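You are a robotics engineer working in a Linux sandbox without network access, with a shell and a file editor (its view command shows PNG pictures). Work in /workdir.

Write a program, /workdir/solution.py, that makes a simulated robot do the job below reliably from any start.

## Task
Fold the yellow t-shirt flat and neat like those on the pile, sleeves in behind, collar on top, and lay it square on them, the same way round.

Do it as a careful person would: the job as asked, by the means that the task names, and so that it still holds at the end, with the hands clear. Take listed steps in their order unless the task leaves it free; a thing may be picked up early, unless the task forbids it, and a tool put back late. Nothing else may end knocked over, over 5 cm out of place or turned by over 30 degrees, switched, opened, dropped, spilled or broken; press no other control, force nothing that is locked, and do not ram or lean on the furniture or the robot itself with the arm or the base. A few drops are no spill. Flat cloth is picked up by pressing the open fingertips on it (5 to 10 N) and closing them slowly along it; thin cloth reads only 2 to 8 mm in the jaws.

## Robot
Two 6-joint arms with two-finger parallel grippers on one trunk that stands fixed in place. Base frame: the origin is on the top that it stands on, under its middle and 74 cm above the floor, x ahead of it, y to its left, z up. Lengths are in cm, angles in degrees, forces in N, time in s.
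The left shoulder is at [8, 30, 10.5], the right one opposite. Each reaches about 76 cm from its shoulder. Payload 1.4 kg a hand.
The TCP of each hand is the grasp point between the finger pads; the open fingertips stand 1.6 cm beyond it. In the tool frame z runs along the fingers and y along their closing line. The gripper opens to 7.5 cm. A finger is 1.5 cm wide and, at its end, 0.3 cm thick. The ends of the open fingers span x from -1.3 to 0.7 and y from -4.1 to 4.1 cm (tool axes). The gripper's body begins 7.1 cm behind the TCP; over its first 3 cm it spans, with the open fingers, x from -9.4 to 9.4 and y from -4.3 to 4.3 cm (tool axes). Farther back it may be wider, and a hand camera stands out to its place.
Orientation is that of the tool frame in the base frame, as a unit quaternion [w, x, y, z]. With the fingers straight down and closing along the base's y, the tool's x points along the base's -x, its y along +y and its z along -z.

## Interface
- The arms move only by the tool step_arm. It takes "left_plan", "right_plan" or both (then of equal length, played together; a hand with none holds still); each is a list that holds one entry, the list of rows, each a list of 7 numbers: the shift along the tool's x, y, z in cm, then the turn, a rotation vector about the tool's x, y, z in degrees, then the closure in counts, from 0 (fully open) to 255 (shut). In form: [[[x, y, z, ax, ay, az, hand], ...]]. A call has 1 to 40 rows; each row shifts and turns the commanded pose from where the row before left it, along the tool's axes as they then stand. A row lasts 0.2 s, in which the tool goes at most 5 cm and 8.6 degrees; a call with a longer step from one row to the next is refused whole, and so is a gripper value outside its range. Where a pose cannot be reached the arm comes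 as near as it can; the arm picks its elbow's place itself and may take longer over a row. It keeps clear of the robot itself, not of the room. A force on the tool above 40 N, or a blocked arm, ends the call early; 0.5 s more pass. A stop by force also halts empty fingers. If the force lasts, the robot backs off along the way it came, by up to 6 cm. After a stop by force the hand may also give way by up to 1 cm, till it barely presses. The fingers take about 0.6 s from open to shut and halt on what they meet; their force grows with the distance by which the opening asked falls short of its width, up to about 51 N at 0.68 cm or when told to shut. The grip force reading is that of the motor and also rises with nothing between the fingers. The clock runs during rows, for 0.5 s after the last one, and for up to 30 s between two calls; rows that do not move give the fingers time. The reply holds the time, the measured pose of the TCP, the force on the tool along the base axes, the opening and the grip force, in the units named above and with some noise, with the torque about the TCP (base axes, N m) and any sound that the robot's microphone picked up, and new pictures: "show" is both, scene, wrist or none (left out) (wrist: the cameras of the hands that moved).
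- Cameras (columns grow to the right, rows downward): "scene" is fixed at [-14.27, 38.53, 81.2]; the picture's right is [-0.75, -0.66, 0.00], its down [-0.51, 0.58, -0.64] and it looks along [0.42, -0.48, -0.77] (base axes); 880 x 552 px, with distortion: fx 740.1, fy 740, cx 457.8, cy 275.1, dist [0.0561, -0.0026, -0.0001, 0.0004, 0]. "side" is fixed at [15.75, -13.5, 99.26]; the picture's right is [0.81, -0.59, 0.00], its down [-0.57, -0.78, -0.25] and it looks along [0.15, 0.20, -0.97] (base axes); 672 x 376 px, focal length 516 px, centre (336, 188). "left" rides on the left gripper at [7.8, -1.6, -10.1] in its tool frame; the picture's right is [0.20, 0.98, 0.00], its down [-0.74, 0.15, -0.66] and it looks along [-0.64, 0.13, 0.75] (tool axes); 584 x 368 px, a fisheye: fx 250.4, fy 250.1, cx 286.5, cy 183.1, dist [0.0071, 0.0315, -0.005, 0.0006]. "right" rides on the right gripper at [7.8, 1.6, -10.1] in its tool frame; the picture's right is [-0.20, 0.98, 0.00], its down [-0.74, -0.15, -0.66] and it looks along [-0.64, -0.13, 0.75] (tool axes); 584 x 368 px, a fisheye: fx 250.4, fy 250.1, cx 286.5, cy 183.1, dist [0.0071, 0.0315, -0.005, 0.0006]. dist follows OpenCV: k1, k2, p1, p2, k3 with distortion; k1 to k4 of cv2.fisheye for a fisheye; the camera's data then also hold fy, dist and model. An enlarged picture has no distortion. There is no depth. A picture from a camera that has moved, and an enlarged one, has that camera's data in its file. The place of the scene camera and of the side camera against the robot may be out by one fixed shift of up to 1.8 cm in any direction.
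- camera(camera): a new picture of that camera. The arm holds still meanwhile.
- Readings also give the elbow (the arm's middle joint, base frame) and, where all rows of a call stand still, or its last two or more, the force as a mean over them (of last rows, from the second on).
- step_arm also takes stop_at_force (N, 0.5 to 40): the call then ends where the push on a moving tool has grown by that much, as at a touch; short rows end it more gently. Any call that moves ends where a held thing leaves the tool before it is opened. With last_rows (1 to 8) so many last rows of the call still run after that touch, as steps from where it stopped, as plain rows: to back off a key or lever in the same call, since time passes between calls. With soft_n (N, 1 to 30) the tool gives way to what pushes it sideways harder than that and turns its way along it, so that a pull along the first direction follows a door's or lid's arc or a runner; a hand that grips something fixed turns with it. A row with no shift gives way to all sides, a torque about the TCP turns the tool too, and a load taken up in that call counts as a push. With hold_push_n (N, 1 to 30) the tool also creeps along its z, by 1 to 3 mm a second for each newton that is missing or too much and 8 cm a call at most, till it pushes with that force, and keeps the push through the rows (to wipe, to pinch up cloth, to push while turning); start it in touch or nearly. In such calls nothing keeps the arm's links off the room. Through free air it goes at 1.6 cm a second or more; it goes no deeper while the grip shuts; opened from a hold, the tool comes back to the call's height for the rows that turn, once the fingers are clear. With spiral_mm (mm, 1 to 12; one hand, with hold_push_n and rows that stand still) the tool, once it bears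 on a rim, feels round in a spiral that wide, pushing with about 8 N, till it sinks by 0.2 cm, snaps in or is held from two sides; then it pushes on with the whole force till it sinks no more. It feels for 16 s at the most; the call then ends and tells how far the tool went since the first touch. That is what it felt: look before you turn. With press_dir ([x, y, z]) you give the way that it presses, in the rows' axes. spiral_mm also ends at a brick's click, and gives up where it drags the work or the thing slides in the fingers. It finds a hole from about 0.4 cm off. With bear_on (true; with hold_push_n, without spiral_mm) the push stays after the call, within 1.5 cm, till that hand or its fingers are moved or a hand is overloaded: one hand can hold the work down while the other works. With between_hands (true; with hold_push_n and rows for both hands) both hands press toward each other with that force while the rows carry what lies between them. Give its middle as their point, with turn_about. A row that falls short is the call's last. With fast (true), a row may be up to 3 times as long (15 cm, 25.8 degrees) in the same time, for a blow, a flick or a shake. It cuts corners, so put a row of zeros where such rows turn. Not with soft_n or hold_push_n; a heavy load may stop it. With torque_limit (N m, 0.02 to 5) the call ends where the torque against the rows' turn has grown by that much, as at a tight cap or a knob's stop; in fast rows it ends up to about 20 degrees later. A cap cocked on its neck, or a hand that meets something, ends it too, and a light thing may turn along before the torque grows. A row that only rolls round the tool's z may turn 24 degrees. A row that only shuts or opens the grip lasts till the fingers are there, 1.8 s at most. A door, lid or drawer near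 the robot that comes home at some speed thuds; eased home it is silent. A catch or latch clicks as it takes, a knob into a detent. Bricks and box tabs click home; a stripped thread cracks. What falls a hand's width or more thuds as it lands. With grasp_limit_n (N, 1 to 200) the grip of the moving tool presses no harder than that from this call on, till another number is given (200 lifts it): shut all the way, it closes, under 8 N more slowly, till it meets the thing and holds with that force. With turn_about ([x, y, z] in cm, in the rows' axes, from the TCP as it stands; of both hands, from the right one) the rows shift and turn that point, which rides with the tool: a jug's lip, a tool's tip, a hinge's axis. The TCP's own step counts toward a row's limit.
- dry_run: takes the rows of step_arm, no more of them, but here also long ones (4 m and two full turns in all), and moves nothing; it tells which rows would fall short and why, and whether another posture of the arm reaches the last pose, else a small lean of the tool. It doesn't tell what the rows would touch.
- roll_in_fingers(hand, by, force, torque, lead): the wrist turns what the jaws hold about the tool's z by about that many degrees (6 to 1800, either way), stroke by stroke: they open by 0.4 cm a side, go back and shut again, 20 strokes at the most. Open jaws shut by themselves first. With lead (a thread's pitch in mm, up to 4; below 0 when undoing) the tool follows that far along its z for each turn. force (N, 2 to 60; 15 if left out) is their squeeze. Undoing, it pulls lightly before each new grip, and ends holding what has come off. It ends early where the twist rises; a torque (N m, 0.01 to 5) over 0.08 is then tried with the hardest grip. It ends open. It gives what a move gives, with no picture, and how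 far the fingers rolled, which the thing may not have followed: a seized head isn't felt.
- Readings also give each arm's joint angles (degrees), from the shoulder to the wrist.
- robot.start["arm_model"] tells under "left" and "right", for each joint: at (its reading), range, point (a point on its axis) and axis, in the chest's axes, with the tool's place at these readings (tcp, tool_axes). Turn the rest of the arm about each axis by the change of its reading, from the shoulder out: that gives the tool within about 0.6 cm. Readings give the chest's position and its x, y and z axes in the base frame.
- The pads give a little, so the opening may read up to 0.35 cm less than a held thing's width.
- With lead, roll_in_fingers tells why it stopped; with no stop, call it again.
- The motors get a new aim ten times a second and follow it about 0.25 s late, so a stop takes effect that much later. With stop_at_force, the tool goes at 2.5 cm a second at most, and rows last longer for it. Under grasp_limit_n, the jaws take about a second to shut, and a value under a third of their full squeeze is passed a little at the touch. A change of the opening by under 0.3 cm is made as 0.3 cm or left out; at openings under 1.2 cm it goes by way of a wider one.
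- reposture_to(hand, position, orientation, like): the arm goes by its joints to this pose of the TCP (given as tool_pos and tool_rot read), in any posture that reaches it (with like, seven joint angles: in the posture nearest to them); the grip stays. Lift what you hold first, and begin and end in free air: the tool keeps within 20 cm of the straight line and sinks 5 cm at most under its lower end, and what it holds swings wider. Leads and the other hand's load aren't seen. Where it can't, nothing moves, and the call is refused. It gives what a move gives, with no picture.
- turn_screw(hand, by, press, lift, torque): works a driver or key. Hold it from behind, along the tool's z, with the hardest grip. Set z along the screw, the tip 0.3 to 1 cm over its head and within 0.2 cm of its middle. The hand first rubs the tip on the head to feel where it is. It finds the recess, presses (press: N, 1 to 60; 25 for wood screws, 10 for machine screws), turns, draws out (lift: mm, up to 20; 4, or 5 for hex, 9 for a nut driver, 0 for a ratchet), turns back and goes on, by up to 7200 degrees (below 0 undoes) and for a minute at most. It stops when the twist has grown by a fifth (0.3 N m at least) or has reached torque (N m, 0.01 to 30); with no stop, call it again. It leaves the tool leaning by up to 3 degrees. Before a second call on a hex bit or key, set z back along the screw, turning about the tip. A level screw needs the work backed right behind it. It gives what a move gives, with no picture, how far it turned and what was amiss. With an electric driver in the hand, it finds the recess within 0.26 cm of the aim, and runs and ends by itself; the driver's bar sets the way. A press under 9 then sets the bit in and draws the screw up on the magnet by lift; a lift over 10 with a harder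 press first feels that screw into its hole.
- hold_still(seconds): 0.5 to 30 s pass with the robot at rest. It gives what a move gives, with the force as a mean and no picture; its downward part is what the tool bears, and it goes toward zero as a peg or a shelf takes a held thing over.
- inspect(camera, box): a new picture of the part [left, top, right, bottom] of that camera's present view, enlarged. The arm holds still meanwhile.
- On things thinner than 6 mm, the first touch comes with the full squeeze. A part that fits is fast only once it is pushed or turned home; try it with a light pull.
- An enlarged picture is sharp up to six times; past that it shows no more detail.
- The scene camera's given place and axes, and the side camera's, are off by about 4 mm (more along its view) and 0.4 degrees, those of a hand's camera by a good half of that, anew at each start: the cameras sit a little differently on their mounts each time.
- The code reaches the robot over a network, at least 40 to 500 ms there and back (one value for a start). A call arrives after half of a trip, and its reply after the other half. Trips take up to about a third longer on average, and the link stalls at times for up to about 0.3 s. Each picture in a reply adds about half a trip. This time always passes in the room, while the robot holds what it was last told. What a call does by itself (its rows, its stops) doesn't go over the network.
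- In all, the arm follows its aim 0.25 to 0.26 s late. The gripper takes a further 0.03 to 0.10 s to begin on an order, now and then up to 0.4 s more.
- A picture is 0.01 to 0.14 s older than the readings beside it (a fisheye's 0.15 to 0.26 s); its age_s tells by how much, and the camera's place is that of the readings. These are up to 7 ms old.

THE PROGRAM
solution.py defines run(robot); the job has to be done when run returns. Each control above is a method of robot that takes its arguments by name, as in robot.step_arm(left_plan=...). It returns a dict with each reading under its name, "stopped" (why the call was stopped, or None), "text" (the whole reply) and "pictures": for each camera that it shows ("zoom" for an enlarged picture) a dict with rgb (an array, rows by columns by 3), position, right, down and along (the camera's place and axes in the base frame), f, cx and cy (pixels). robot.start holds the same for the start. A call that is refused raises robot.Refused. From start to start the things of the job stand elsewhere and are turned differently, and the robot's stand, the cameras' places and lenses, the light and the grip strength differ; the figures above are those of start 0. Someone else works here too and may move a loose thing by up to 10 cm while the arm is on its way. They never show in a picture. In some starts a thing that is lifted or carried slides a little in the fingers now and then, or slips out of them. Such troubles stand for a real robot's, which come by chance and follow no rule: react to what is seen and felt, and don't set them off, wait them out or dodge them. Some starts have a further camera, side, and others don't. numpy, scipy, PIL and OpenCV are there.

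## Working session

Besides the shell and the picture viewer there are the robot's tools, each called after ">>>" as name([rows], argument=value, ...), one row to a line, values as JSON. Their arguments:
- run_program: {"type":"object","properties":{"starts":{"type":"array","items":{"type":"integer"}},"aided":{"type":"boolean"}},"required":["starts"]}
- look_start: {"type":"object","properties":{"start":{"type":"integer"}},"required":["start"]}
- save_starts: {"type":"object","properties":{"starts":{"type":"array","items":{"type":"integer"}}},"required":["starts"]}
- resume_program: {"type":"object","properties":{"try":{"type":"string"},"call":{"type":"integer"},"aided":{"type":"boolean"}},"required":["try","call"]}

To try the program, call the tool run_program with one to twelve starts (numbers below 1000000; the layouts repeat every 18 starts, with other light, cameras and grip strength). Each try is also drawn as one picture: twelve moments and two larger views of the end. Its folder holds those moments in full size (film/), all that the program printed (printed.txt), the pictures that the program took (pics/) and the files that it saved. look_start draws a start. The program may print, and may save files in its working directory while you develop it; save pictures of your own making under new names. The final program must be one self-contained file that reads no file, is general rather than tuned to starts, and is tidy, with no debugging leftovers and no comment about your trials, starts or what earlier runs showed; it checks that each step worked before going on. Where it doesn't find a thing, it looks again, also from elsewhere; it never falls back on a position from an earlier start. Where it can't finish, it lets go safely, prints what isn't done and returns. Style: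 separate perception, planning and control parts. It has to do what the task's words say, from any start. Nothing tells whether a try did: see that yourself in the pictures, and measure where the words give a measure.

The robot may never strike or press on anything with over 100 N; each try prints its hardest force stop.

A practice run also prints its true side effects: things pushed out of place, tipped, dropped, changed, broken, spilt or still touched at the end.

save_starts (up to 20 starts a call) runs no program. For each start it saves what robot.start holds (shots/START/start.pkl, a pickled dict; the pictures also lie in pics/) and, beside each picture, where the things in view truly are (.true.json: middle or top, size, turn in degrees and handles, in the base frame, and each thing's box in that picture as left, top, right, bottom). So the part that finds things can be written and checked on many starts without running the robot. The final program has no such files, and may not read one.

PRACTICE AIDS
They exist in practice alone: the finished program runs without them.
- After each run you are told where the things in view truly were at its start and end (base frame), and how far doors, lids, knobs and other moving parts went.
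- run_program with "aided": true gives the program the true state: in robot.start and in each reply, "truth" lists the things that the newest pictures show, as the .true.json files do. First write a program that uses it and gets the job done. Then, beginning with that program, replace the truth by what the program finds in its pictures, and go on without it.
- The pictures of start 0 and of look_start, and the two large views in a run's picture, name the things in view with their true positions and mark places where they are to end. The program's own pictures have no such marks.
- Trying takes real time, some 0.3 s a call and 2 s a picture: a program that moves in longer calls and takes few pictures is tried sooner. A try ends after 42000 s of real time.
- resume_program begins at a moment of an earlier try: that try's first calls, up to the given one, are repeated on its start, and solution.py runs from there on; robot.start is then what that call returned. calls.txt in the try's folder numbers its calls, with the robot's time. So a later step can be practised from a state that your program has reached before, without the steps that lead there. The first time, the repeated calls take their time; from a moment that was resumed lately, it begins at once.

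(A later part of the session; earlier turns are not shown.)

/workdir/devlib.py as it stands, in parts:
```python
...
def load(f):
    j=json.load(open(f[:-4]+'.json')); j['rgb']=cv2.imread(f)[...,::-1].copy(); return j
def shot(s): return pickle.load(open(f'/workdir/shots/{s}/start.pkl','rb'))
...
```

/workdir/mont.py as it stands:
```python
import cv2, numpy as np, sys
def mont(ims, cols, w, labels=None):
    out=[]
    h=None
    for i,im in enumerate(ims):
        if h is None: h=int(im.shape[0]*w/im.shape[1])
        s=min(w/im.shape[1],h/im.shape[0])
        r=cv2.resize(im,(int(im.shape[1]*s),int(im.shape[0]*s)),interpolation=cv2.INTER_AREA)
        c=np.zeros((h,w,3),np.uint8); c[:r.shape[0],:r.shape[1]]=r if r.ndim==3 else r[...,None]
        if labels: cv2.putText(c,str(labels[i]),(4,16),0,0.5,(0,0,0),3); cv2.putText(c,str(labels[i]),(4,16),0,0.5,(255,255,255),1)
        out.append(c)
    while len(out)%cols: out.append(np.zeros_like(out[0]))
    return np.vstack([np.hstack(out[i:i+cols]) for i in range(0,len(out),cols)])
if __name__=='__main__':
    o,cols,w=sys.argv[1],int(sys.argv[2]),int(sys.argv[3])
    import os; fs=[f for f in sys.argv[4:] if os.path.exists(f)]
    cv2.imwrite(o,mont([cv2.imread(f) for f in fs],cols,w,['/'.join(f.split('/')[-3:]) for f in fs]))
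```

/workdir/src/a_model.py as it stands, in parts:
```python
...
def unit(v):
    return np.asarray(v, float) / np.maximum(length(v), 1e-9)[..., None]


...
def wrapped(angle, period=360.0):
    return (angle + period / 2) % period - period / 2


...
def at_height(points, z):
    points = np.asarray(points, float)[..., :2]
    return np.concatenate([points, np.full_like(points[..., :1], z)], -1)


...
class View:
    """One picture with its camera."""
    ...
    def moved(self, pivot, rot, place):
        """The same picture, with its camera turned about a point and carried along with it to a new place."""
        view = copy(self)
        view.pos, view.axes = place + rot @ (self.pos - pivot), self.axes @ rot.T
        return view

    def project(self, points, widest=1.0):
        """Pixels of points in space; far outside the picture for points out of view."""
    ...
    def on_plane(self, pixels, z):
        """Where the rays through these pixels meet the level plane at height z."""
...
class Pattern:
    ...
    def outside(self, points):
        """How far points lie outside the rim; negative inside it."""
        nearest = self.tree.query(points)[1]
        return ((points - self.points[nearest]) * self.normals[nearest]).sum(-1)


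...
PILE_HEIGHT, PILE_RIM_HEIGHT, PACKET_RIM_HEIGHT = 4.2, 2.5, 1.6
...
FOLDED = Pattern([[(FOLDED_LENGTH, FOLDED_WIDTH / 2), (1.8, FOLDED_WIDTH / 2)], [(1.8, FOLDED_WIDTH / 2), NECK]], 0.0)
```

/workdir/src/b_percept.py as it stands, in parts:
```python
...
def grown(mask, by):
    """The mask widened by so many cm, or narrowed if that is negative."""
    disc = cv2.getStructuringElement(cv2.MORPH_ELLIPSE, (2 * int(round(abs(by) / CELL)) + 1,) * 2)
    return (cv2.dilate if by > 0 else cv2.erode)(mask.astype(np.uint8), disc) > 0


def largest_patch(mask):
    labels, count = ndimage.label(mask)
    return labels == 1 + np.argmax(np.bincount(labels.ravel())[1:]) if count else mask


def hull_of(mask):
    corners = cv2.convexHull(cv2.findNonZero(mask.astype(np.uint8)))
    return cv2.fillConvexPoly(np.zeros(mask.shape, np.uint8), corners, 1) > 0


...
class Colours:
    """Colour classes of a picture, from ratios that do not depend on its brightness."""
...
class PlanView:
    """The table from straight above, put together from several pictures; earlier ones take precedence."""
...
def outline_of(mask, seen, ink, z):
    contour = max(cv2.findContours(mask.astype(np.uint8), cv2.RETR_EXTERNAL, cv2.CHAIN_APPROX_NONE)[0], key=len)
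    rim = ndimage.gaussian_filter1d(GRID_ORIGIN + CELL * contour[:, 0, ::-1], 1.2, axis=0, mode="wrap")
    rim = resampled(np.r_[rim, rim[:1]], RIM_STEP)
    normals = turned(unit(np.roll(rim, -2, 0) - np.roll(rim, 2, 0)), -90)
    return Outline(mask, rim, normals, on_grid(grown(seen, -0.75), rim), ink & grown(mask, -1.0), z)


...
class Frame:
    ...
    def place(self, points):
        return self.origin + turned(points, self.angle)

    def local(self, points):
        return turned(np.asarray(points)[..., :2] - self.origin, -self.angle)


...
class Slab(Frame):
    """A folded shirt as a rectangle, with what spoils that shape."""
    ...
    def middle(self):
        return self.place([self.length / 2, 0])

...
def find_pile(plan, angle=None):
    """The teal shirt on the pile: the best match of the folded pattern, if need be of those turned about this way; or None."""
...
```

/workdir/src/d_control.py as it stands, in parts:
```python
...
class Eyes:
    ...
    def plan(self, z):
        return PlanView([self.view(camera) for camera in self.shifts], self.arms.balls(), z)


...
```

>>> run_program(starts=[35,41,30,32], aided=true)

```text
start 35: the program ran to its end; ended at 58 s after 49 calls; force stops 0; side effects: none; picture: runs/030_start35/film.png
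truly, at the start (base frame, cm): yellow t-shirt middle [16.6, 7.1, 3.6], its own corners (two of the hem, then the upper outer ends) [[17.3, 7.8, 2.4], [16.8, 8.6, 0.1], [14.1, 3.0, 0.1], [15.8, 17.3, 0.1]], the middle of its top edge [9.9, 9.4, 0.5], 18% lying open; folded teal t-shirt middle [24.7, 54.4, 3.1], turned 112.0 degrees; folded red t-shirt middle [24.5, 55.1, 1.0], turned 109.0 degrees
truly, at the end (base frame, cm): yellow t-shirt middle [16.6, 7.1, 3.6], its own corners (two of the hem, then the upper outer ends) [[17.3, 7.8, 2.4], [16.8, 8.6, 0.1], [14.1, 3.0, 0.1], [15.8, 17.3, 0.1]], the middle of its top edge [9.9, 9.4, 0.5], 18% lying open; folded teal t-shirt middle [24.7, 54.4, 3.1], turned 112.0 degrees; folded red t-shirt middle [24.5, 55.1, 1.0], turned 109.0 degrees

start 41: the program ran to its end; ended at 67 s after 49 calls; force stops 0; side effects: none; picture: runs/030_start41/film.png
truly, at the start (base frame, cm): yellow t-shirt middle [18.6, 6.3, 3.6], its own corners (two of the hem, then the upper outer ends) [[19.3, 7.0, 2.4], [18.8, 7.7, 0.1], [16.2, 2.1, 0.1], [17.6, 16.4, 0.1]], the middle of its top edge [11.9, 8.4, 0.5], 18% lying open; folded teal t-shirt middle [18.0, 56.5, 3.1], turned 82.0 degrees; folded red t-shirt middle [18.3, 57.9, 1.0], turned 79.0 degrees
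truly, at the end (base frame, cm): yellow t-shirt middle [18.6, 6.3, 3.6], its own corners (two of the hem, then the upper outer ends) [[19.3, 7.0, 2.4], [18.8, 7.7, 0.1], [16.2, 2.1, 0.1], [17.6, 16.4, 0.1]], the middle of its top edge [11.9, 8.4, 0.5], 18% lying open; folded teal t-shirt middle [18.0, 56.5, 3.1], turned 82.0 degrees; folded red t-shirt middle [18.3, 57.9, 1.0], turned 79.0 degrees

start 30: the program ran to its end; ended at 67 s after 49 calls; force stops 0; side effects: none; picture: runs/030_start30/film.png
truly, at the start (base frame, cm): yellow t-shirt middle [22.8, 16.3, 3.6], its own corners (two of the hem, then the upper outer ends) [[23.2, 17.3, 2.4], [22.5, 17.8, 0.1], [21.8, 11.6, 0.1], [18.5, 25.6, 0.1]], the middle of its top edge [15.7, 16.2, 0.5], 18% lying open; folded teal t-shirt middle [17.7, 57.3, 3.1], turned 99.0 degrees; folded red t-shirt middle [17.4, 57.5, 1.0], turned 96.0 degrees
truly, at the end (base frame, cm): yellow t-shirt middle [22.8, 16.3, 3.6], its own corners (two of the hem, then the upper outer ends) [[23.2, 17.3, 2.4], [22.5, 17.8, 0.1], [21.8, 11.6, 0.1], [18.5, 25.6, 0.1]], the middle of its top edge [15.7, 16.2, 0.5], 18% lying open; folded teal t-shirt middle [17.7, 57.3, 3.1], turned 99.0 degrees; folded red t-shirt middle [17.4, 57.5, 1.0], turned 96.0 degrees

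start 32: the program ran to its end; ended at 67 s after 49 calls; force stops 0; side effects: none; picture: runs/030_start32/film.png
truly, at the start (base frame, cm): yellow t-shirt middle [27.5, 13.2, 3.6], its own corners (two of the hem, then the upper outer ends) [[28.0, 14.1, 2.4], [27.3, 14.7, 0.1], [26.5, 8.5, 0.1], [23.6, 22.6, 0.1]], the middle of its top edge [20.5, 13.3, 0.5], 18% lying open; folded teal t-shirt middle [21.2, 49.9, 3.1], turned 103.0 degrees; folded red t-shirt middle [21.0, 50.1, 1.0], turned 101.0 degrees
truly, at the end (base frame, cm): yellow t-shirt middle [27.5, 13.2, 3.6], its own corners (two of the hem, then the upper outer ends) [[28.0, 14.1, 2.4], [27.3, 14.7, 0.1], [26.5, 8.5, 0.1], [23.6, 22.6, 0.1]], the middle of its top edge [20.5, 13.3, 0.5], 18% lying open; folded teal t-shirt middle [21.2, 49.9, 3.1], turned 103.0 degrees; folded red t-shirt middle [21.0, 50.1, 1.0], turned 101.0 degrees
```

```bash
cd /workdir && cat > tmp/cal.py <<'E'
exec(open('devlib.py').read())
def mk(d):
    v=View.__new__(View); v.__dict__.update(d); return v
for s in (35,41,30,32):
    o,a,out=pickle.load(open(f'runs/030_start{s}/cal.pkl','rb')); pile=Slab(o,a); print('start',s)
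    res=[]
    for d,tip,rot,aim,q in out:
        v=mk(d); plan=PlanView([v],[],PILE_RIM_HEIGHT); m=find_pile(plan,a)
        if not m or m.fit.mean()<0.45: continue
        c=Colours(plan.rgb); teal=grown(grown(c.teal&plan.seen,-.25),.25); teal&=largest_patch(grown(grown(teal,-.5),3))
        ol=outline_of(hull_of(teal),plan.seen&grown(teal,3),teal,2.5)
        px=v.project(at_height(ol.rim[ol.sure],2.5))
        def r(w): return np.r_[FOLDED.outside(pile.local(v.moved(tip,Rotation.from_rotvec(w,degrees=True).as_matrix(),tip).on_plane(px,2.8))),0.02*w]
        f=optimize.least_squares(r,np.zeros(3),loss='soft_l1',f_scale=.3,diff_step=None)
        res.append((px,v,tip,rot,f.x,q))
        print('  aim',aim[:6].round(),'err',pile.local(m.place(FOLDED.middle))-FOLDED.middle,round(wrapped(m.angle-a)),'base',f.x,'tool',rot.T@f.x,'rms %.2f'%np.sqrt((f.fun**2).mean()))
    pickle.dump([(px,dict(v.__dict__),tip,rot,w,q) for px,v,tip,rot,w,q in res],open(f'tmp/cal{s}.pkl','wb'))
E
python tmp/cal.py | sed -E 's/ +/ /g; s/\. / /g'
```

```text
start 35
 aim [ 32 56 23 143 15 30.] err [0.1 3.8] 4 base [-12.3 -3.9 -4.6] tool [-6.9 11.7 -1 ] rms 0.55
 aim [ 35 55 19 -52 -15 45.] err [1.2 1.9] 1 base [-5.8 1.2 0.6] tool [ 4.2 -3.9 1.6] rms 0.30
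 aim [28 50 23 68 30 0.] err [0.3 4.2] 1 base [-7.8 -2.9 1 ] tool [ 5.1 4.7 -4.7] rms 0.74
 aim [ 32 56 23 143 15 30.] err [0.1 3.7] 4 base [-11.5 -3.7 -3.7] tool [-6.6 10.6 -1.7] rms 0.53
 aim [ 25 50 14 113 0 0.] err [0 3.6] 2 base [-14.6 -7.7 -4.3] tool [ 1.6 16.5 4 ] rms 0.85
 aim [ 26 54 14 -52 0 45.] err [0.5 2.1] 4 base [-8.1 -0.1 -0.5] tool [ 4.7 -6.6 0.3] rms 0.40
 aim [20 50 14 23 0 0.] err [0.4 3.3] 1 base [-10.5 -2.2 -0.8] tool [10.6 1.8 0.9] rms 0.36
 aim [ 32 56 23 143 15 30.] err [-0 3.6] 4 base [-11.4 -4 -3.9] tool [-6.3 10.8 -1.7] rms 0.55
 aim [ 27 68 26 158 30 15.] err [-0.7 3.8] 2 base [-6.6 -5 -0.8] tool [-3.7 6.4 -3.8] rms 0.44
 aim [ 34 50 27 -52 0 45.] err [1.8 2 ] 2 base [-5.4 2.1 -0.3] tool [ 4.5 -3.4 1.6] rms 0.30
 aim [31 54 29 98 45 0.] err [-0.3 4.2] 2 base [-6.6 -2.9 0.4] tool [ 2.3 4.7 -5 ] rms 0.67
 aim [ 27 54 31 128 45 30.] err [-0.2 5.2] 3 base [-8.2 -3.4 -3.3] tool [-2 7.6 -5.2] rms 0.42
 aim [ 32 56 23 143 15 30.] err [-0.1 3.8] 4 base [-12 -4.2 -4.3] tool [-6.6 11.6 -1.6] rms 0.52
 aim [ 23 63 35 158 30 30.] err [-1 4.5] 2 base [-6.4 -4.9 -2.3] tool [-3.9 6.4 -3.7] rms 0.33
 aim [ 30 62 34 -52 0 45.] err [1.2 2.6] 2 base [-5.2 -0.2 -1.7] tool [ 2.2 -4.9 1 ] rms 0.22
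 aim [ 38 50 35 113 45 0.] err [0.6 4.1] 3 base [-8.7 -0.6 -3 ] tool [-2.5 7.9 -4.1] rms 0.69
 aim [ 27 54 38 128 45 30.] err [-0 5.5] 3 base [-7.4 -2.8 -2.8] tool [-2.1 6.7 -4.7] rms 0.42
 aim [ 32 56 23 143 15 30.] err [0.1 3.9] 4 base [-12.6 -4.1 -4.7] tool [-7.1 12.1 -1.2] rms 0.48
start 41
 aim [ 29 55 22 111 15 15.] err [-1.5 1.8] 5 base [-5 -0.7 -2.2] tool [-0.8 5.4 0.7] rms 0.66
 aim [ 22 59 18 -39 -30 30.] err [-0.1 2.4] 3 base [-7.4 0.6 -1.9] tool [ 3.7 -4.5 5 ] rms 0.12
 aim [16 55 25 36 0 30.] err [-0.5 4.2] 2 base [-7.3 0.1 -6.7] tool [7.7 1.4 6.1] rms 0.39
 aim [ 7 58 22 171 45 45.] err [-2.2 0.5] 5 base [-0.2 -4.7 -4.4] tool [-0.5 6.3 -1 ] rms 0.25
 aim [ 29 55 22 111 15 15.] err [-1.6 1.8] 5 base [-4.6 -1 -2 ] tool [-0.5 5.1 0.3] rms 0.66
 aim [16 52 16 66 15 0.] err [-2.2 2.1] 3 base [-9 -5.1 -4.6] tool [8.6 6.9 2.2] rms 0.72
 aim [ 22 58 14 -39 -45 45.] err [-0.1 2.4] 3 base [-7.6 1.3 1.3] tool [ 4.5 -3.9 5 ] rms 0.17
 aim [ 12 56 14 171 45 30.] err [-2.8 0.7] 4 base [-2.1 -7.1 -5.4] tool [-2.1 8.8 -1.4] rms 0.25
 aim [ 29 55 22 111 15 15.] err [-1.4 1.7] 5 base [-4.8 -0.7 -2.4] tool [-0.8 5.3 0.8] rms 0.64
 aim [ 26 55 30 141 15 30.] err [-1 2.4] 5 base [-5.3 0.1 -3.9] tool [-3.7 5.1 1.9] rms 0.52
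 aim [ 25 57 28 -39 0 45.] err [0.8 2.3] 4 base [-5.6 2.3 -4.2] tool [ 3.5 -4.4 4.6] rms 0.29
 aim [29 53 30 96 45 0.] err [-1.9 0.7] 3 base [-1.5 -2.2 -2.3] tool [2.1 2.8 0.4] rms 0.72
 aim [ 11 56 32 21 -15 45.] err [0.2 4.8] 3 base [-6.8 1.4 -4.5] tool [ 6.1 -0.5 5.6] rms 0.28
 aim [ 29 55 22 111 15 15.] err [-1.4 1.8] 5 base [-5.1 -0.6 -2.3] tool [-0.9 5.5 0.7] rms 0.66
 aim [ 20 59 37 141 45 30.] err [-1.5 0.9] 4 base [-1.8 -2.3 -3.9] tool [-0.6 4.9 0.1] rms 0.43
 aim [ 25 61 35 -39 0 45.] err [0.9 2.4] 4 base [-4.7 1.6 -4.3] tool [ 2.6 -4.4 4.1] rms 0.32
 aim [ 21 54 37 171 15 45.] err [-0.6 3.1] 6 base [-5 0.8 -5 ] tool [-5.5 3.5 2.9] rms 0.42
 aim [ 12 66 35 -9 -30 45.] err [0.1 4 ] 4 base [-5.8 0.1 -4.7] tool [ 2.5 -4.6 5.3] rms 0.36
 aim [ 29 55 22 111 15 15.] err [-1.4 1.8] 5 base [-5.1 -0.7 -2.3] tool [-0.8 5.5 0.8] rms 0.64
start 30
 aim [ 8 69 18 172 45 15.] err [-0.3 0.2] 3 base [ 0.7 -3.1 -2.6] tool [-0.4 3.8 1.5] rms 0.41
 aim [ 22 60 18 -38 -30 30.] err [-0.1 0.8] 2 base [-2.4 -0.2 -0.7] tool [ 1 -1.8 1.5] rms 0.16
 aim [24 54 22 82 30 0.] err [0.1 1.2] 2 base [-2.5 0.4 -0.3] tool [ 0 2.4 -1 ] rms 0.49
 aim [ 10 57 23 37 -30 30.] err [0.4 2.4] 1 base [-4.3 -0.5 -3.3] tool [ 3.5 -0.7 4.2] rms 0.51
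 aim [ 8 69 18 172 45 15.] err [-0.4 0.4] 4 base [ 0.2 -3.3 -2.5] tool [-0.6 4 1.1] rms 0.38
 aim [21 54 15 82 15 0.] err [-0.2 1.8] 1 base [-7.2 -0.2 -1.6] tool [ 1.2 7.3 -0.4] rms 0.71
 aim [ 11 55 16 172 45 45.] err [-1.1 1.7] 3 base [-3.4 -3.6 -5 ] tool [-3.7 5.6 -2.1] rms 0.45
 aim [ 8 69 18 172 45 15.] err [-0.4 0.4] 3 base [ 0.2 -3.4 -2.8] tool [-0.7 4.2 1.3] rms 0.36
 aim [ 26 58 28 127 30 15.] err [-0.8 1.5] 3 base [-4 -1.5 -1.9] tool [-1.3 4.4 -0.8] rms 0.58
 aim [ 21 58 28 -38 0 45.] err [0.5 1 ] 2 base [-2.5 0.6 -2.1] tool [ 1.4 -2.3 2 ] rms 0.46
 aim [ 7 59 29 172 45 45.] err [-0.5 1 ] 2 base [-0.8 -2 -2.8] tool [-1.2 3.3 -0.5] rms 0.45
 aim [ 11 61 28 7 -15 30.] err [0.2 1.4] 1 base [-2.3 -0.9 -2.9] tool [ 2 -2.2 2.4] rms 0.44
 aim [ 8 69 18 172 45 15.] err [-0.5 0.4] 3 base [ 0.3 -3.5 -2.6] tool [-0.5 4.2 1.2] rms 0.34
 aim [ 20 66 35 157 30 30.] err [-0.8 1 ] 4 base [-1.8 -2.2 -4 ] tool [-1.4 4.6 0.9] rms 0.53
 aim [ 25 58 35 -38 0 45.] err [0.4 0.9] 3 base [-1.6 0.6 -1 ] tool [ 1.1 -1.2 1.1] rms 0.52
 aim [ 34 55 37 112 45 15.] err [0.1 0.7] 3 base [-1.7 0.5 -1.8] tool [-1.1 2.2 0.1] rms 0.51
 aim [ 15 66 36 -8 -15 45.] err [0.2 1.2] 2 base [-1.8 -0.7 -2.1] tool [ 1.1 -2.4 1.3] rms 0.50
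 aim [ 8 69 18 172 45 15.] err [-0.5 0.4] 4 base [ 0.3 -3.5 -2.7] tool [-0.5 4.3 1.2] rms 0.34
start 32
 aim [ 20 64 18 158 45 0.] err [ 2.1 -3.1] 1 base [ 5.4 2.7 -6.3] tool [-1.5 -2.3 8.4] rms 0.72
 aim [ 32 50 19 -52 -15 45.] err [-0.2 -0 ] 3 base [-0.3 0.3 -1.4] tool [-0.7 -0.4 1.2] rms 0.51
 aim [25 46 23 68 30 0.] err [ 0.6 -2.5] 2 base [ 5.1 2 -1 ] tool [-3.2 -2.7 3.5] rms 0.55
 aim [ 14 52 23 23 -15 30.] err [ 0.7 -0.5] 3 base [ 3.2 -0.5 -5.3] tool [-2.7 -4.4 3.3] rms 0.67
 aim [ 20 64 18 158 45 0.] err [ 2 -3.] 2 base [ 5.4 2.5 -6.6] tool [-1.7 -2.1 8.5] rms 0.70
 aim [ 22 51 13 98 30 -15.] err [ 1.1 -1.8] 5 base [ 5.3 5.1 -6.8] tool [-6.7 -2.6 7 ] rms 0.47
 aim [ 23 51 15 158 45 30.] err [ 1.1 -0.8] 5 base [ 2.4 2.8 -4.8] tool [-1.8 0.9 5.7] rms 0.57
 aim [ 20 64 18 158 45 0.] err [ 1.9 -3.6] 4 base [ 5.5 2.4 -5.9] tool [-1 -2.1 8.1] rms 0.73
 aim [ 15 64 26 158 45 15.] err [ 2.7 -2.9] 3 base [ 4.8 2.5 -6.6] tool [-1.4 0.1 8.4] rms 0.77
 aim [ 31 50 27 -52 0 45.] err [ 0.2 -0.4] 2 base [ 0.8 1 -0.5] tool [-0.2 0.8 1.1] rms 0.64
 aim [37 46 28 98 30 0.] err [-0.4 -2.4] 2 base [ 4 0.6 -1.5] tool [-0.2 -2.7 3.4] rms 0.48
 aim [ 15 56 31 8 -15 45.] err [ 0.5 -1.2] 3 base [ 3.2 -0.1 -2.9] tool [-3.4 -2.3 1.2] rms 0.77
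 aim [ 20 64 18 158 45 0.] err [ 2.1 -2.9] 1 base [ 5.3 2.6 -6.5] tool [-1.6 -2 8.4] rms 0.67
 aim [ 19 54 35 158 30 30.] err [ 2.2 -2.8] 2 base [ 4 4.1 -3.6] tool [ 0.5 -1.5 6.6] rms 0.66
 aim [ 27 58 34 -52 0 45.] err [ 0.7 -1.1] 3 base [ 0.7 0.9 -4 ] tool [-2.1 -0.9 3.5] rms 0.61
 aim [ 35 45 35 113 45 0.] err [ 0 -3.] 2 base [ 4.3 1.3 -1.3] tool [-0.4 -2.3 4 ] rms 0.45
 aim [ 24 49 38 128 45 30.] err [ 1.6 -2.9] 1 base [ 3.8 3.5 -0.8] tool [-0.6 -2.5 4.6] rms 0.58
 aim [ 20 64 18 158 45 0.] err [ 2 -3.2] 2 base [ 5.4 2.6 -6.2] tool [-1.4 -2.3 8.2] rms 0.73
```

```bash
cd /workdir && cat > tmp/cal2.py <<'E'
exec(open('devlib.py').read())
def mk(d):
    v=View.__new__(View); v.__dict__.update(d); return v
st=shot(0); M=st['arm_model']['left']; chest=np.array(st['chest position'])
live=[i for i,a in enumerate(M['axis']) if np.any(a)]
def fk(q):
    R=np.eye(3); t=np.zeros(3)
    for i in live:
        r=Rotation.from_rotvec(unit(M['axis'][i])*(q[i]-M['at'][i]),degrees=True).as_matrix(); p=np.array(M['point'][i])+chest
        t=t+R@(p-r@p); R=R@r
    return R,t
for s in (35,41,30,32):
    o,a,_=pickle.load(open(f'runs/030_start{s}/cal.pkl','rb')); pile=Slab(o,a)
    res=[(px[::3],mk(d),tip,rot,w,np.array(q)) for px,d,tip,rot,w,q in pickle.load(open(f'tmp/cal{s}.pkl','rb'))]
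    def rv(w): return Rotation.from_rotvec(w,degrees=True).as_matrix()
    def joints(p,v,tip,rot,q):
        dq=np.zeros(7); dq[live]=p[:6]; (R0,t0),(R1,t1)=fk(q),fk(q+dq); return v.moved(t0,R1@R0.T,t1)
    def joints_tip(p,v,tip,rot,q):
        dq=np.zeros(7); dq[live]=p[:6]; (R0,t0),(R1,t1)=fk(q),fk(q+dq); return v.moved(tip,R1@R0.T,tip)
    models={'base':(3,lambda p,v,tip,rot,q:v.moved(tip,rv(p),tip)),'tool':(3,lambda p,v,tip,rot,q:v.moved(tip,rv(rot@p),tip)),
      'base+shift':(6,lambda p,v,tip,rot,q:v.moved(tip,rv(p[:3]),tip+p[3:])),'both+shift':(9,lambda p,v,tip,rot,q:v.moved(tip,rv(p[:3]+rot@p[3:6]),tip+p[6:])),'joints':(6,joints),'joints_tip':(6,joints_tip)}
    print('start',s)
    for n,(k,f) in models.items():
        def r(p): return np.r_[np.concatenate([FOLDED.outside(pile.moved(pile.middle(),a+p[-1]).local(f(p[:-1],v,tip,rot,q).on_plane(px,2.8))) for px,v,tip,rot,w,q in res]),.1*p]
        x=optimize.least_squares(r,np.zeros(k+1),loss='soft_l1',f_scale=.3)
        print('  ',n,x.x,'rms %.2f'%np.sqrt((x.fun**2).mean()))
        if n=='joints':
            dq=np.zeros(7); dq[live]=x.x[:6]; e=[]
            for px,v,tip,rot,w,q in res: (R0,t0),(R1,t1)=fk(q),fk(q+dq); e.append(t1+R1@R0.T@(tip-t0)-tip)
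            print('      tip err',np.mean(e,0),np.std(e,0))
E
python tmp/cal2.py; python mont.py tmp/a.jpg 4 400 runs/030_start35/s0[1259].jpg runs/030_start32/s0[1239].jpg $(ls runs/030_start35/pics/*left.png | sed -n '4,5p') $(ls runs/030_start35/pics/*scene.png | tail -1) $(ls runs/030_start35/pics/*side.png | tail -1)
```

```text
start 35
   base [-6.7 -2.6  5.2  7.1] rms 0.75
   tool [ -0.7  -0.4  -6.1 -10.5] rms 1.61
   base+shift [-3.2 -2.3  2.9  0.3 -2.   0.3  6.3] rms 0.68
   both+shift [-3.1  0.8  1.7  0.2  3.7  0.5  1.6 -1.7  1.5  2.9] rms 0.40
   joints [ 1.9  3.5 -1.6  3.9 -2.8  0.2 -0.9] rms 0.17
      tip err [ 1.2 -1.5 -1.5] [0.4 0.4 0.6]
   joints_tip [ 0.8  1.5  1.5  1.5 -5.4  3.   0.6] rms 0.43
start 41
   base [-5.6 -1.  -1.3  4.7] rms 0.88
   tool [ 5.7  5.1 -4.6  8.7] rms 1.94
   base+shift [-2.5  5.5 -3.8  3.3 -1.9 -1.   2.2] rms 0.84
   both+shift [-4.   1.6  3.4 -0.4  2.2  6.1  3.  -1.   0.1  4.4] rms 0.32
   joints [ 3.   1.3 -1.3  3.5 -2.2 -4.5 -0.9] rms 0.30
      tip err [ 1.4 -1.6 -0.3] [0.4 0.7 0.4]
   joints_tip [ 1.2  1.5  1.5  1.5 -5.  -0.5  1.9] rms 0.54
start 30
   base [-2.   0.3  0.7  2.6] rms 0.53
   tool [-0.3  1.3  0.1 -2. ] rms 0.85
   base+shift [ 1.   1.6  0.2  0.6 -1.8 -0.8  3.2] rms 0.37
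   both+shift [ 0.6 -0.2  1.5 -0.3  0.7  2.   0.3 -1.9 -0.5  3.4] rms 0.28
   joints [-0.3  0.8  2.2 -0.2 -0.9 -0.8  1.5] rms 0.42
      tip err [ 0.  -0.2 -1.3] [0.2 0.3 0.2]
   joints_tip [ 1.1  0.7  0.7  0.7 -1.4 -0.3  1.2] rms 0.48
start 32
   base [ 3.4  2.5 -5.3  2.4] rms 0.97
   tool [-1.1 -3.7  4.8  4.4] rms 0.76
   base+shift [ 4.2  1.  -4.8 -1.3 -1.2 -2.2  0.8] rms 0.74
   both+shift [ 2.6 -2.1 -0.6 -0.5 -3.7  2.  -2.1 -0.9 -1.5  2.1] rms 0.35
   joints [-0.8 -2.7 -1.3  0.3  1.9 -3.1  4.8] rms 0.77
      tip err [-1.  -0.   1.6] [0.3 0.5 0.5]
   joints_tip [ 0.9 -0.5 -0.5 -0.5  3.5 -3.8  3.4] rms 0.84
```

View /workdir/tmp/a.jpg

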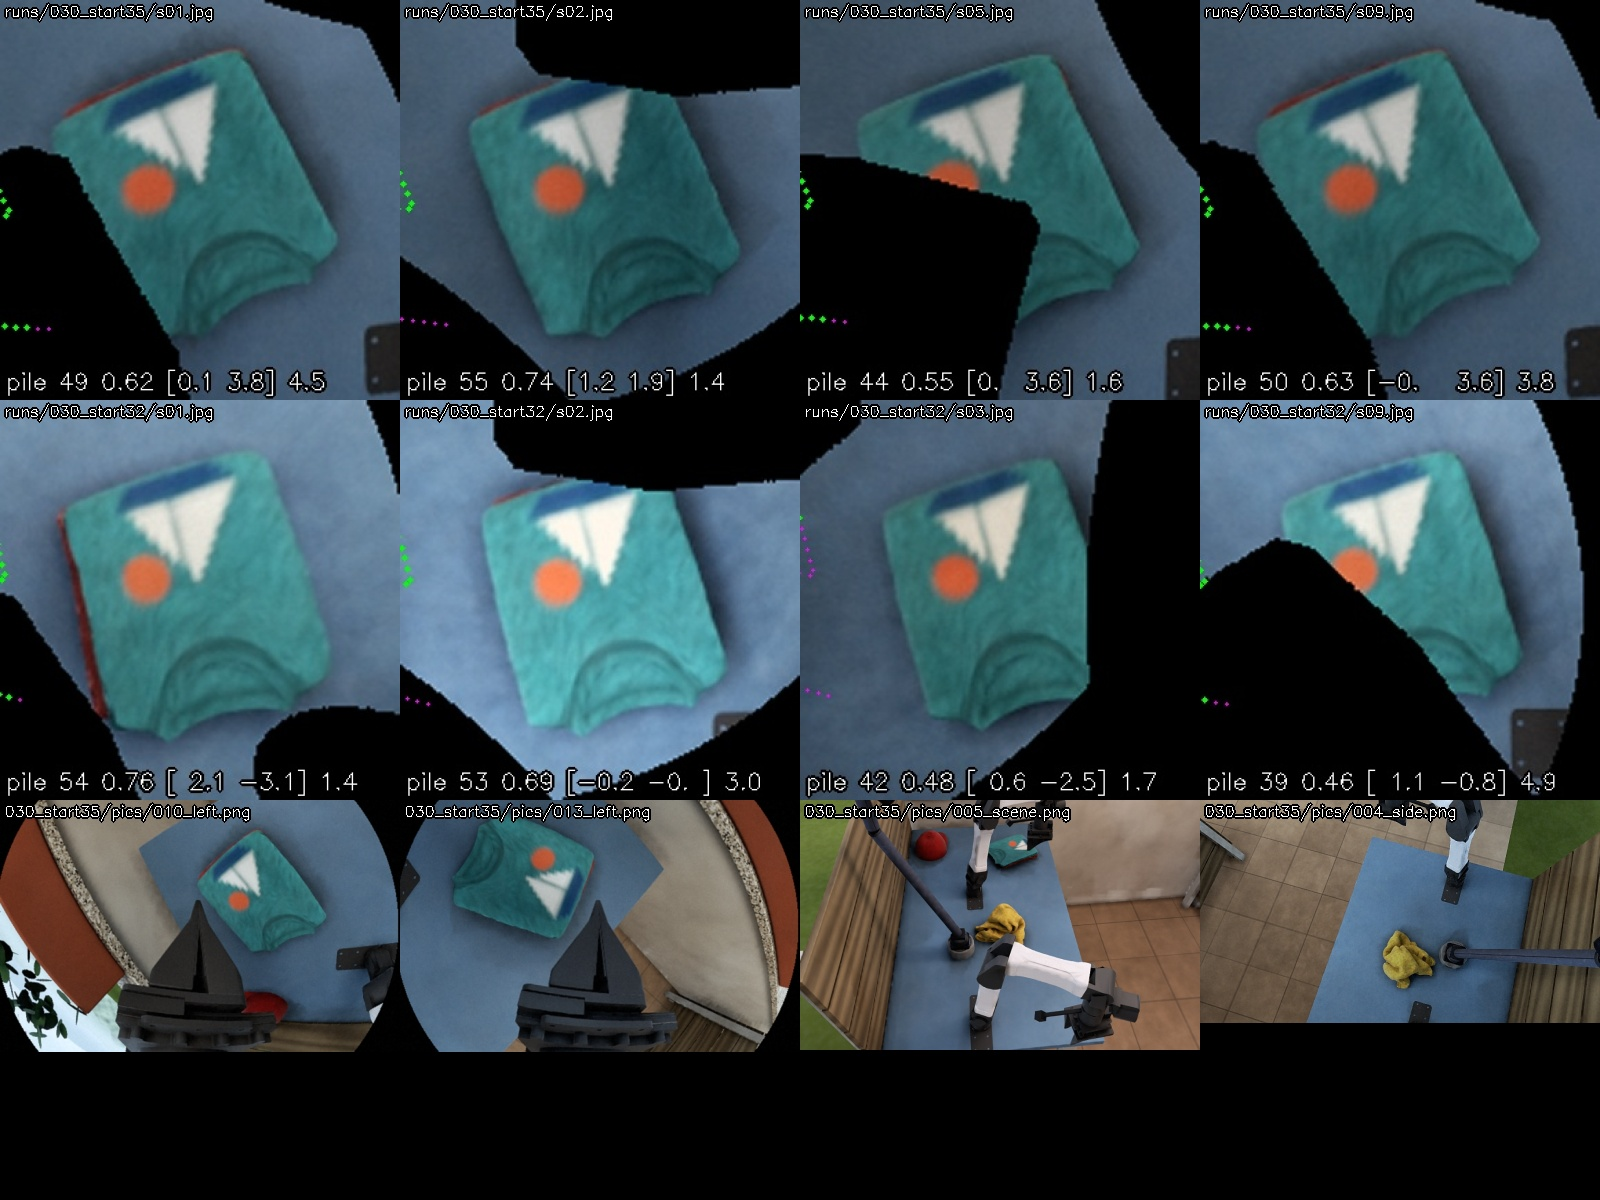

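```bash
cd /workdir && python - <<'E'
s=open('tmp/cal2.py').read()
a=s.index("    models={"); b=s.index("    print('start',s)")
s=s[:a]+'''    def j2(p,v,tip,rot,q): return joints(p,v,tip,rot,q).moved(0,np.eye(3),p[6:9])
    def j3(p,v,tip,rot,q): return joints(p,v,tip,rot,q).moved(0,np.eye(3),rot@p[6:9])
    def j4(p,v,tip,rot,q): return joints(p,v.moved(tip,rv(rot@p[6:9]),tip),tip,rot,q)
    def j5(p,v,tip,rot,q): return j4(p,v,tip,rot,q).moved(0,np.eye(3),p[9:12])
    models={'joints+base shift':(9,j2),'joints+toolshift':(9,j3),'joints+toolrot':(9,j4),'j+tr+bs':(12,j5)}
'''+s[b:]
s=s.replace("loss='soft_l1',f_scale=.3)","loss='soft_l1',f_scale=.5,jac=lambda p:np.array([(r(p+.2*e)-r(p-.2*e))/.4 for e in np.eye(k+1)]).T,max_nfev=12)")
open('tmp/cal3.py','w').write(s)
E
python tmp/cal3.py
```

```text
start 35
   joints+base shift [-0.8  1.4 -0.7  4.  -2.8  0.1  1.3 -0.6 -0.4  1.7] rms 0.16
   joints+toolshift [ 1.5  3.5 -1.6  4.1 -3.1  0.2 -0.1  0.1  0.2 -0.9] rms 0.17
   joints+toolrot [ 1.4  3.4 -1.8  4.  -3.3  0.2 -0.2  0.3  0.1 -0.9] rms 0.17
   j+tr+bs [-1.3  0.1 -0.1  3.9 -3.7 -0.  -0.3 -0.2  0.   1.3 -0.4 -0.8  1.6] rms 0.15
start 41
   joints+base shift [ 3.3  3.  -2.7  3.5 -2.2 -4.4 -0.6 -0.3  0.1 -1.1] rms 0.28
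   joints+toolshift [ 3.   3.2 -3.   3.7 -1.9 -4.2  0.5 -0.2 -0.6 -0.8] rms 0.27
   joints+toolrot [ 3.3  1.5 -1.8  3.8 -1.9 -3.7  0.2  0.2  0.6 -1.1] rms 0.29
   j+tr+bs [ 5.4  7.6 -6.3  4.7 -1.4 -2.9  0.2  1.1  1.6 -1.2 -0.6  1.  -3.3] rms 0.25
start 30
   joints+base shift [ 0.  -8.3  2.8  0.1 -0.7 -1.2  0.  -0.8 -2.6  2.1] rms 0.24
   joints+toolshift [-0.7  3.8  1.4 -0.7 -2.  -1.6  0.4  0.3 -1.   2.3] rms 0.24
   joints+toolrot [-0.5  4.7  1.7  0.3 -1.3 -8.5  0.1 -2.1 -7.1  2.2] rms 0.28
   j+tr+bs [ 0.6 -7.2  2.3  0.3 -1.  -5.2  0.2  0.  -3.7 -0.3 -0.7 -2.5  1.3] rms 0.24
start 32
   joints+base shift [ 0.3 -6.4 -0.8 -1.1  0.5 -2.6 -1.9 -1.1 -2.   1.9] rms 0.21
   joints+toolshift [-0.9  6.8  2.9 -5.4  2.2 -0.9  0.3 -0.9 -2.5  4.4] rms 0.46
   joints+toolrot [-2.6 -0.2  3.5 -2.6 -0.  -7.1 -0.4 -4.2 -4.3  5.2] rms 0.60
   j+tr+bs [-0.4 -7.  -0.2 -1.3  1.1 -0.4  0.1 -0.2  2.  -1.4 -1.4 -2.1  3. ] rms 0.21
```

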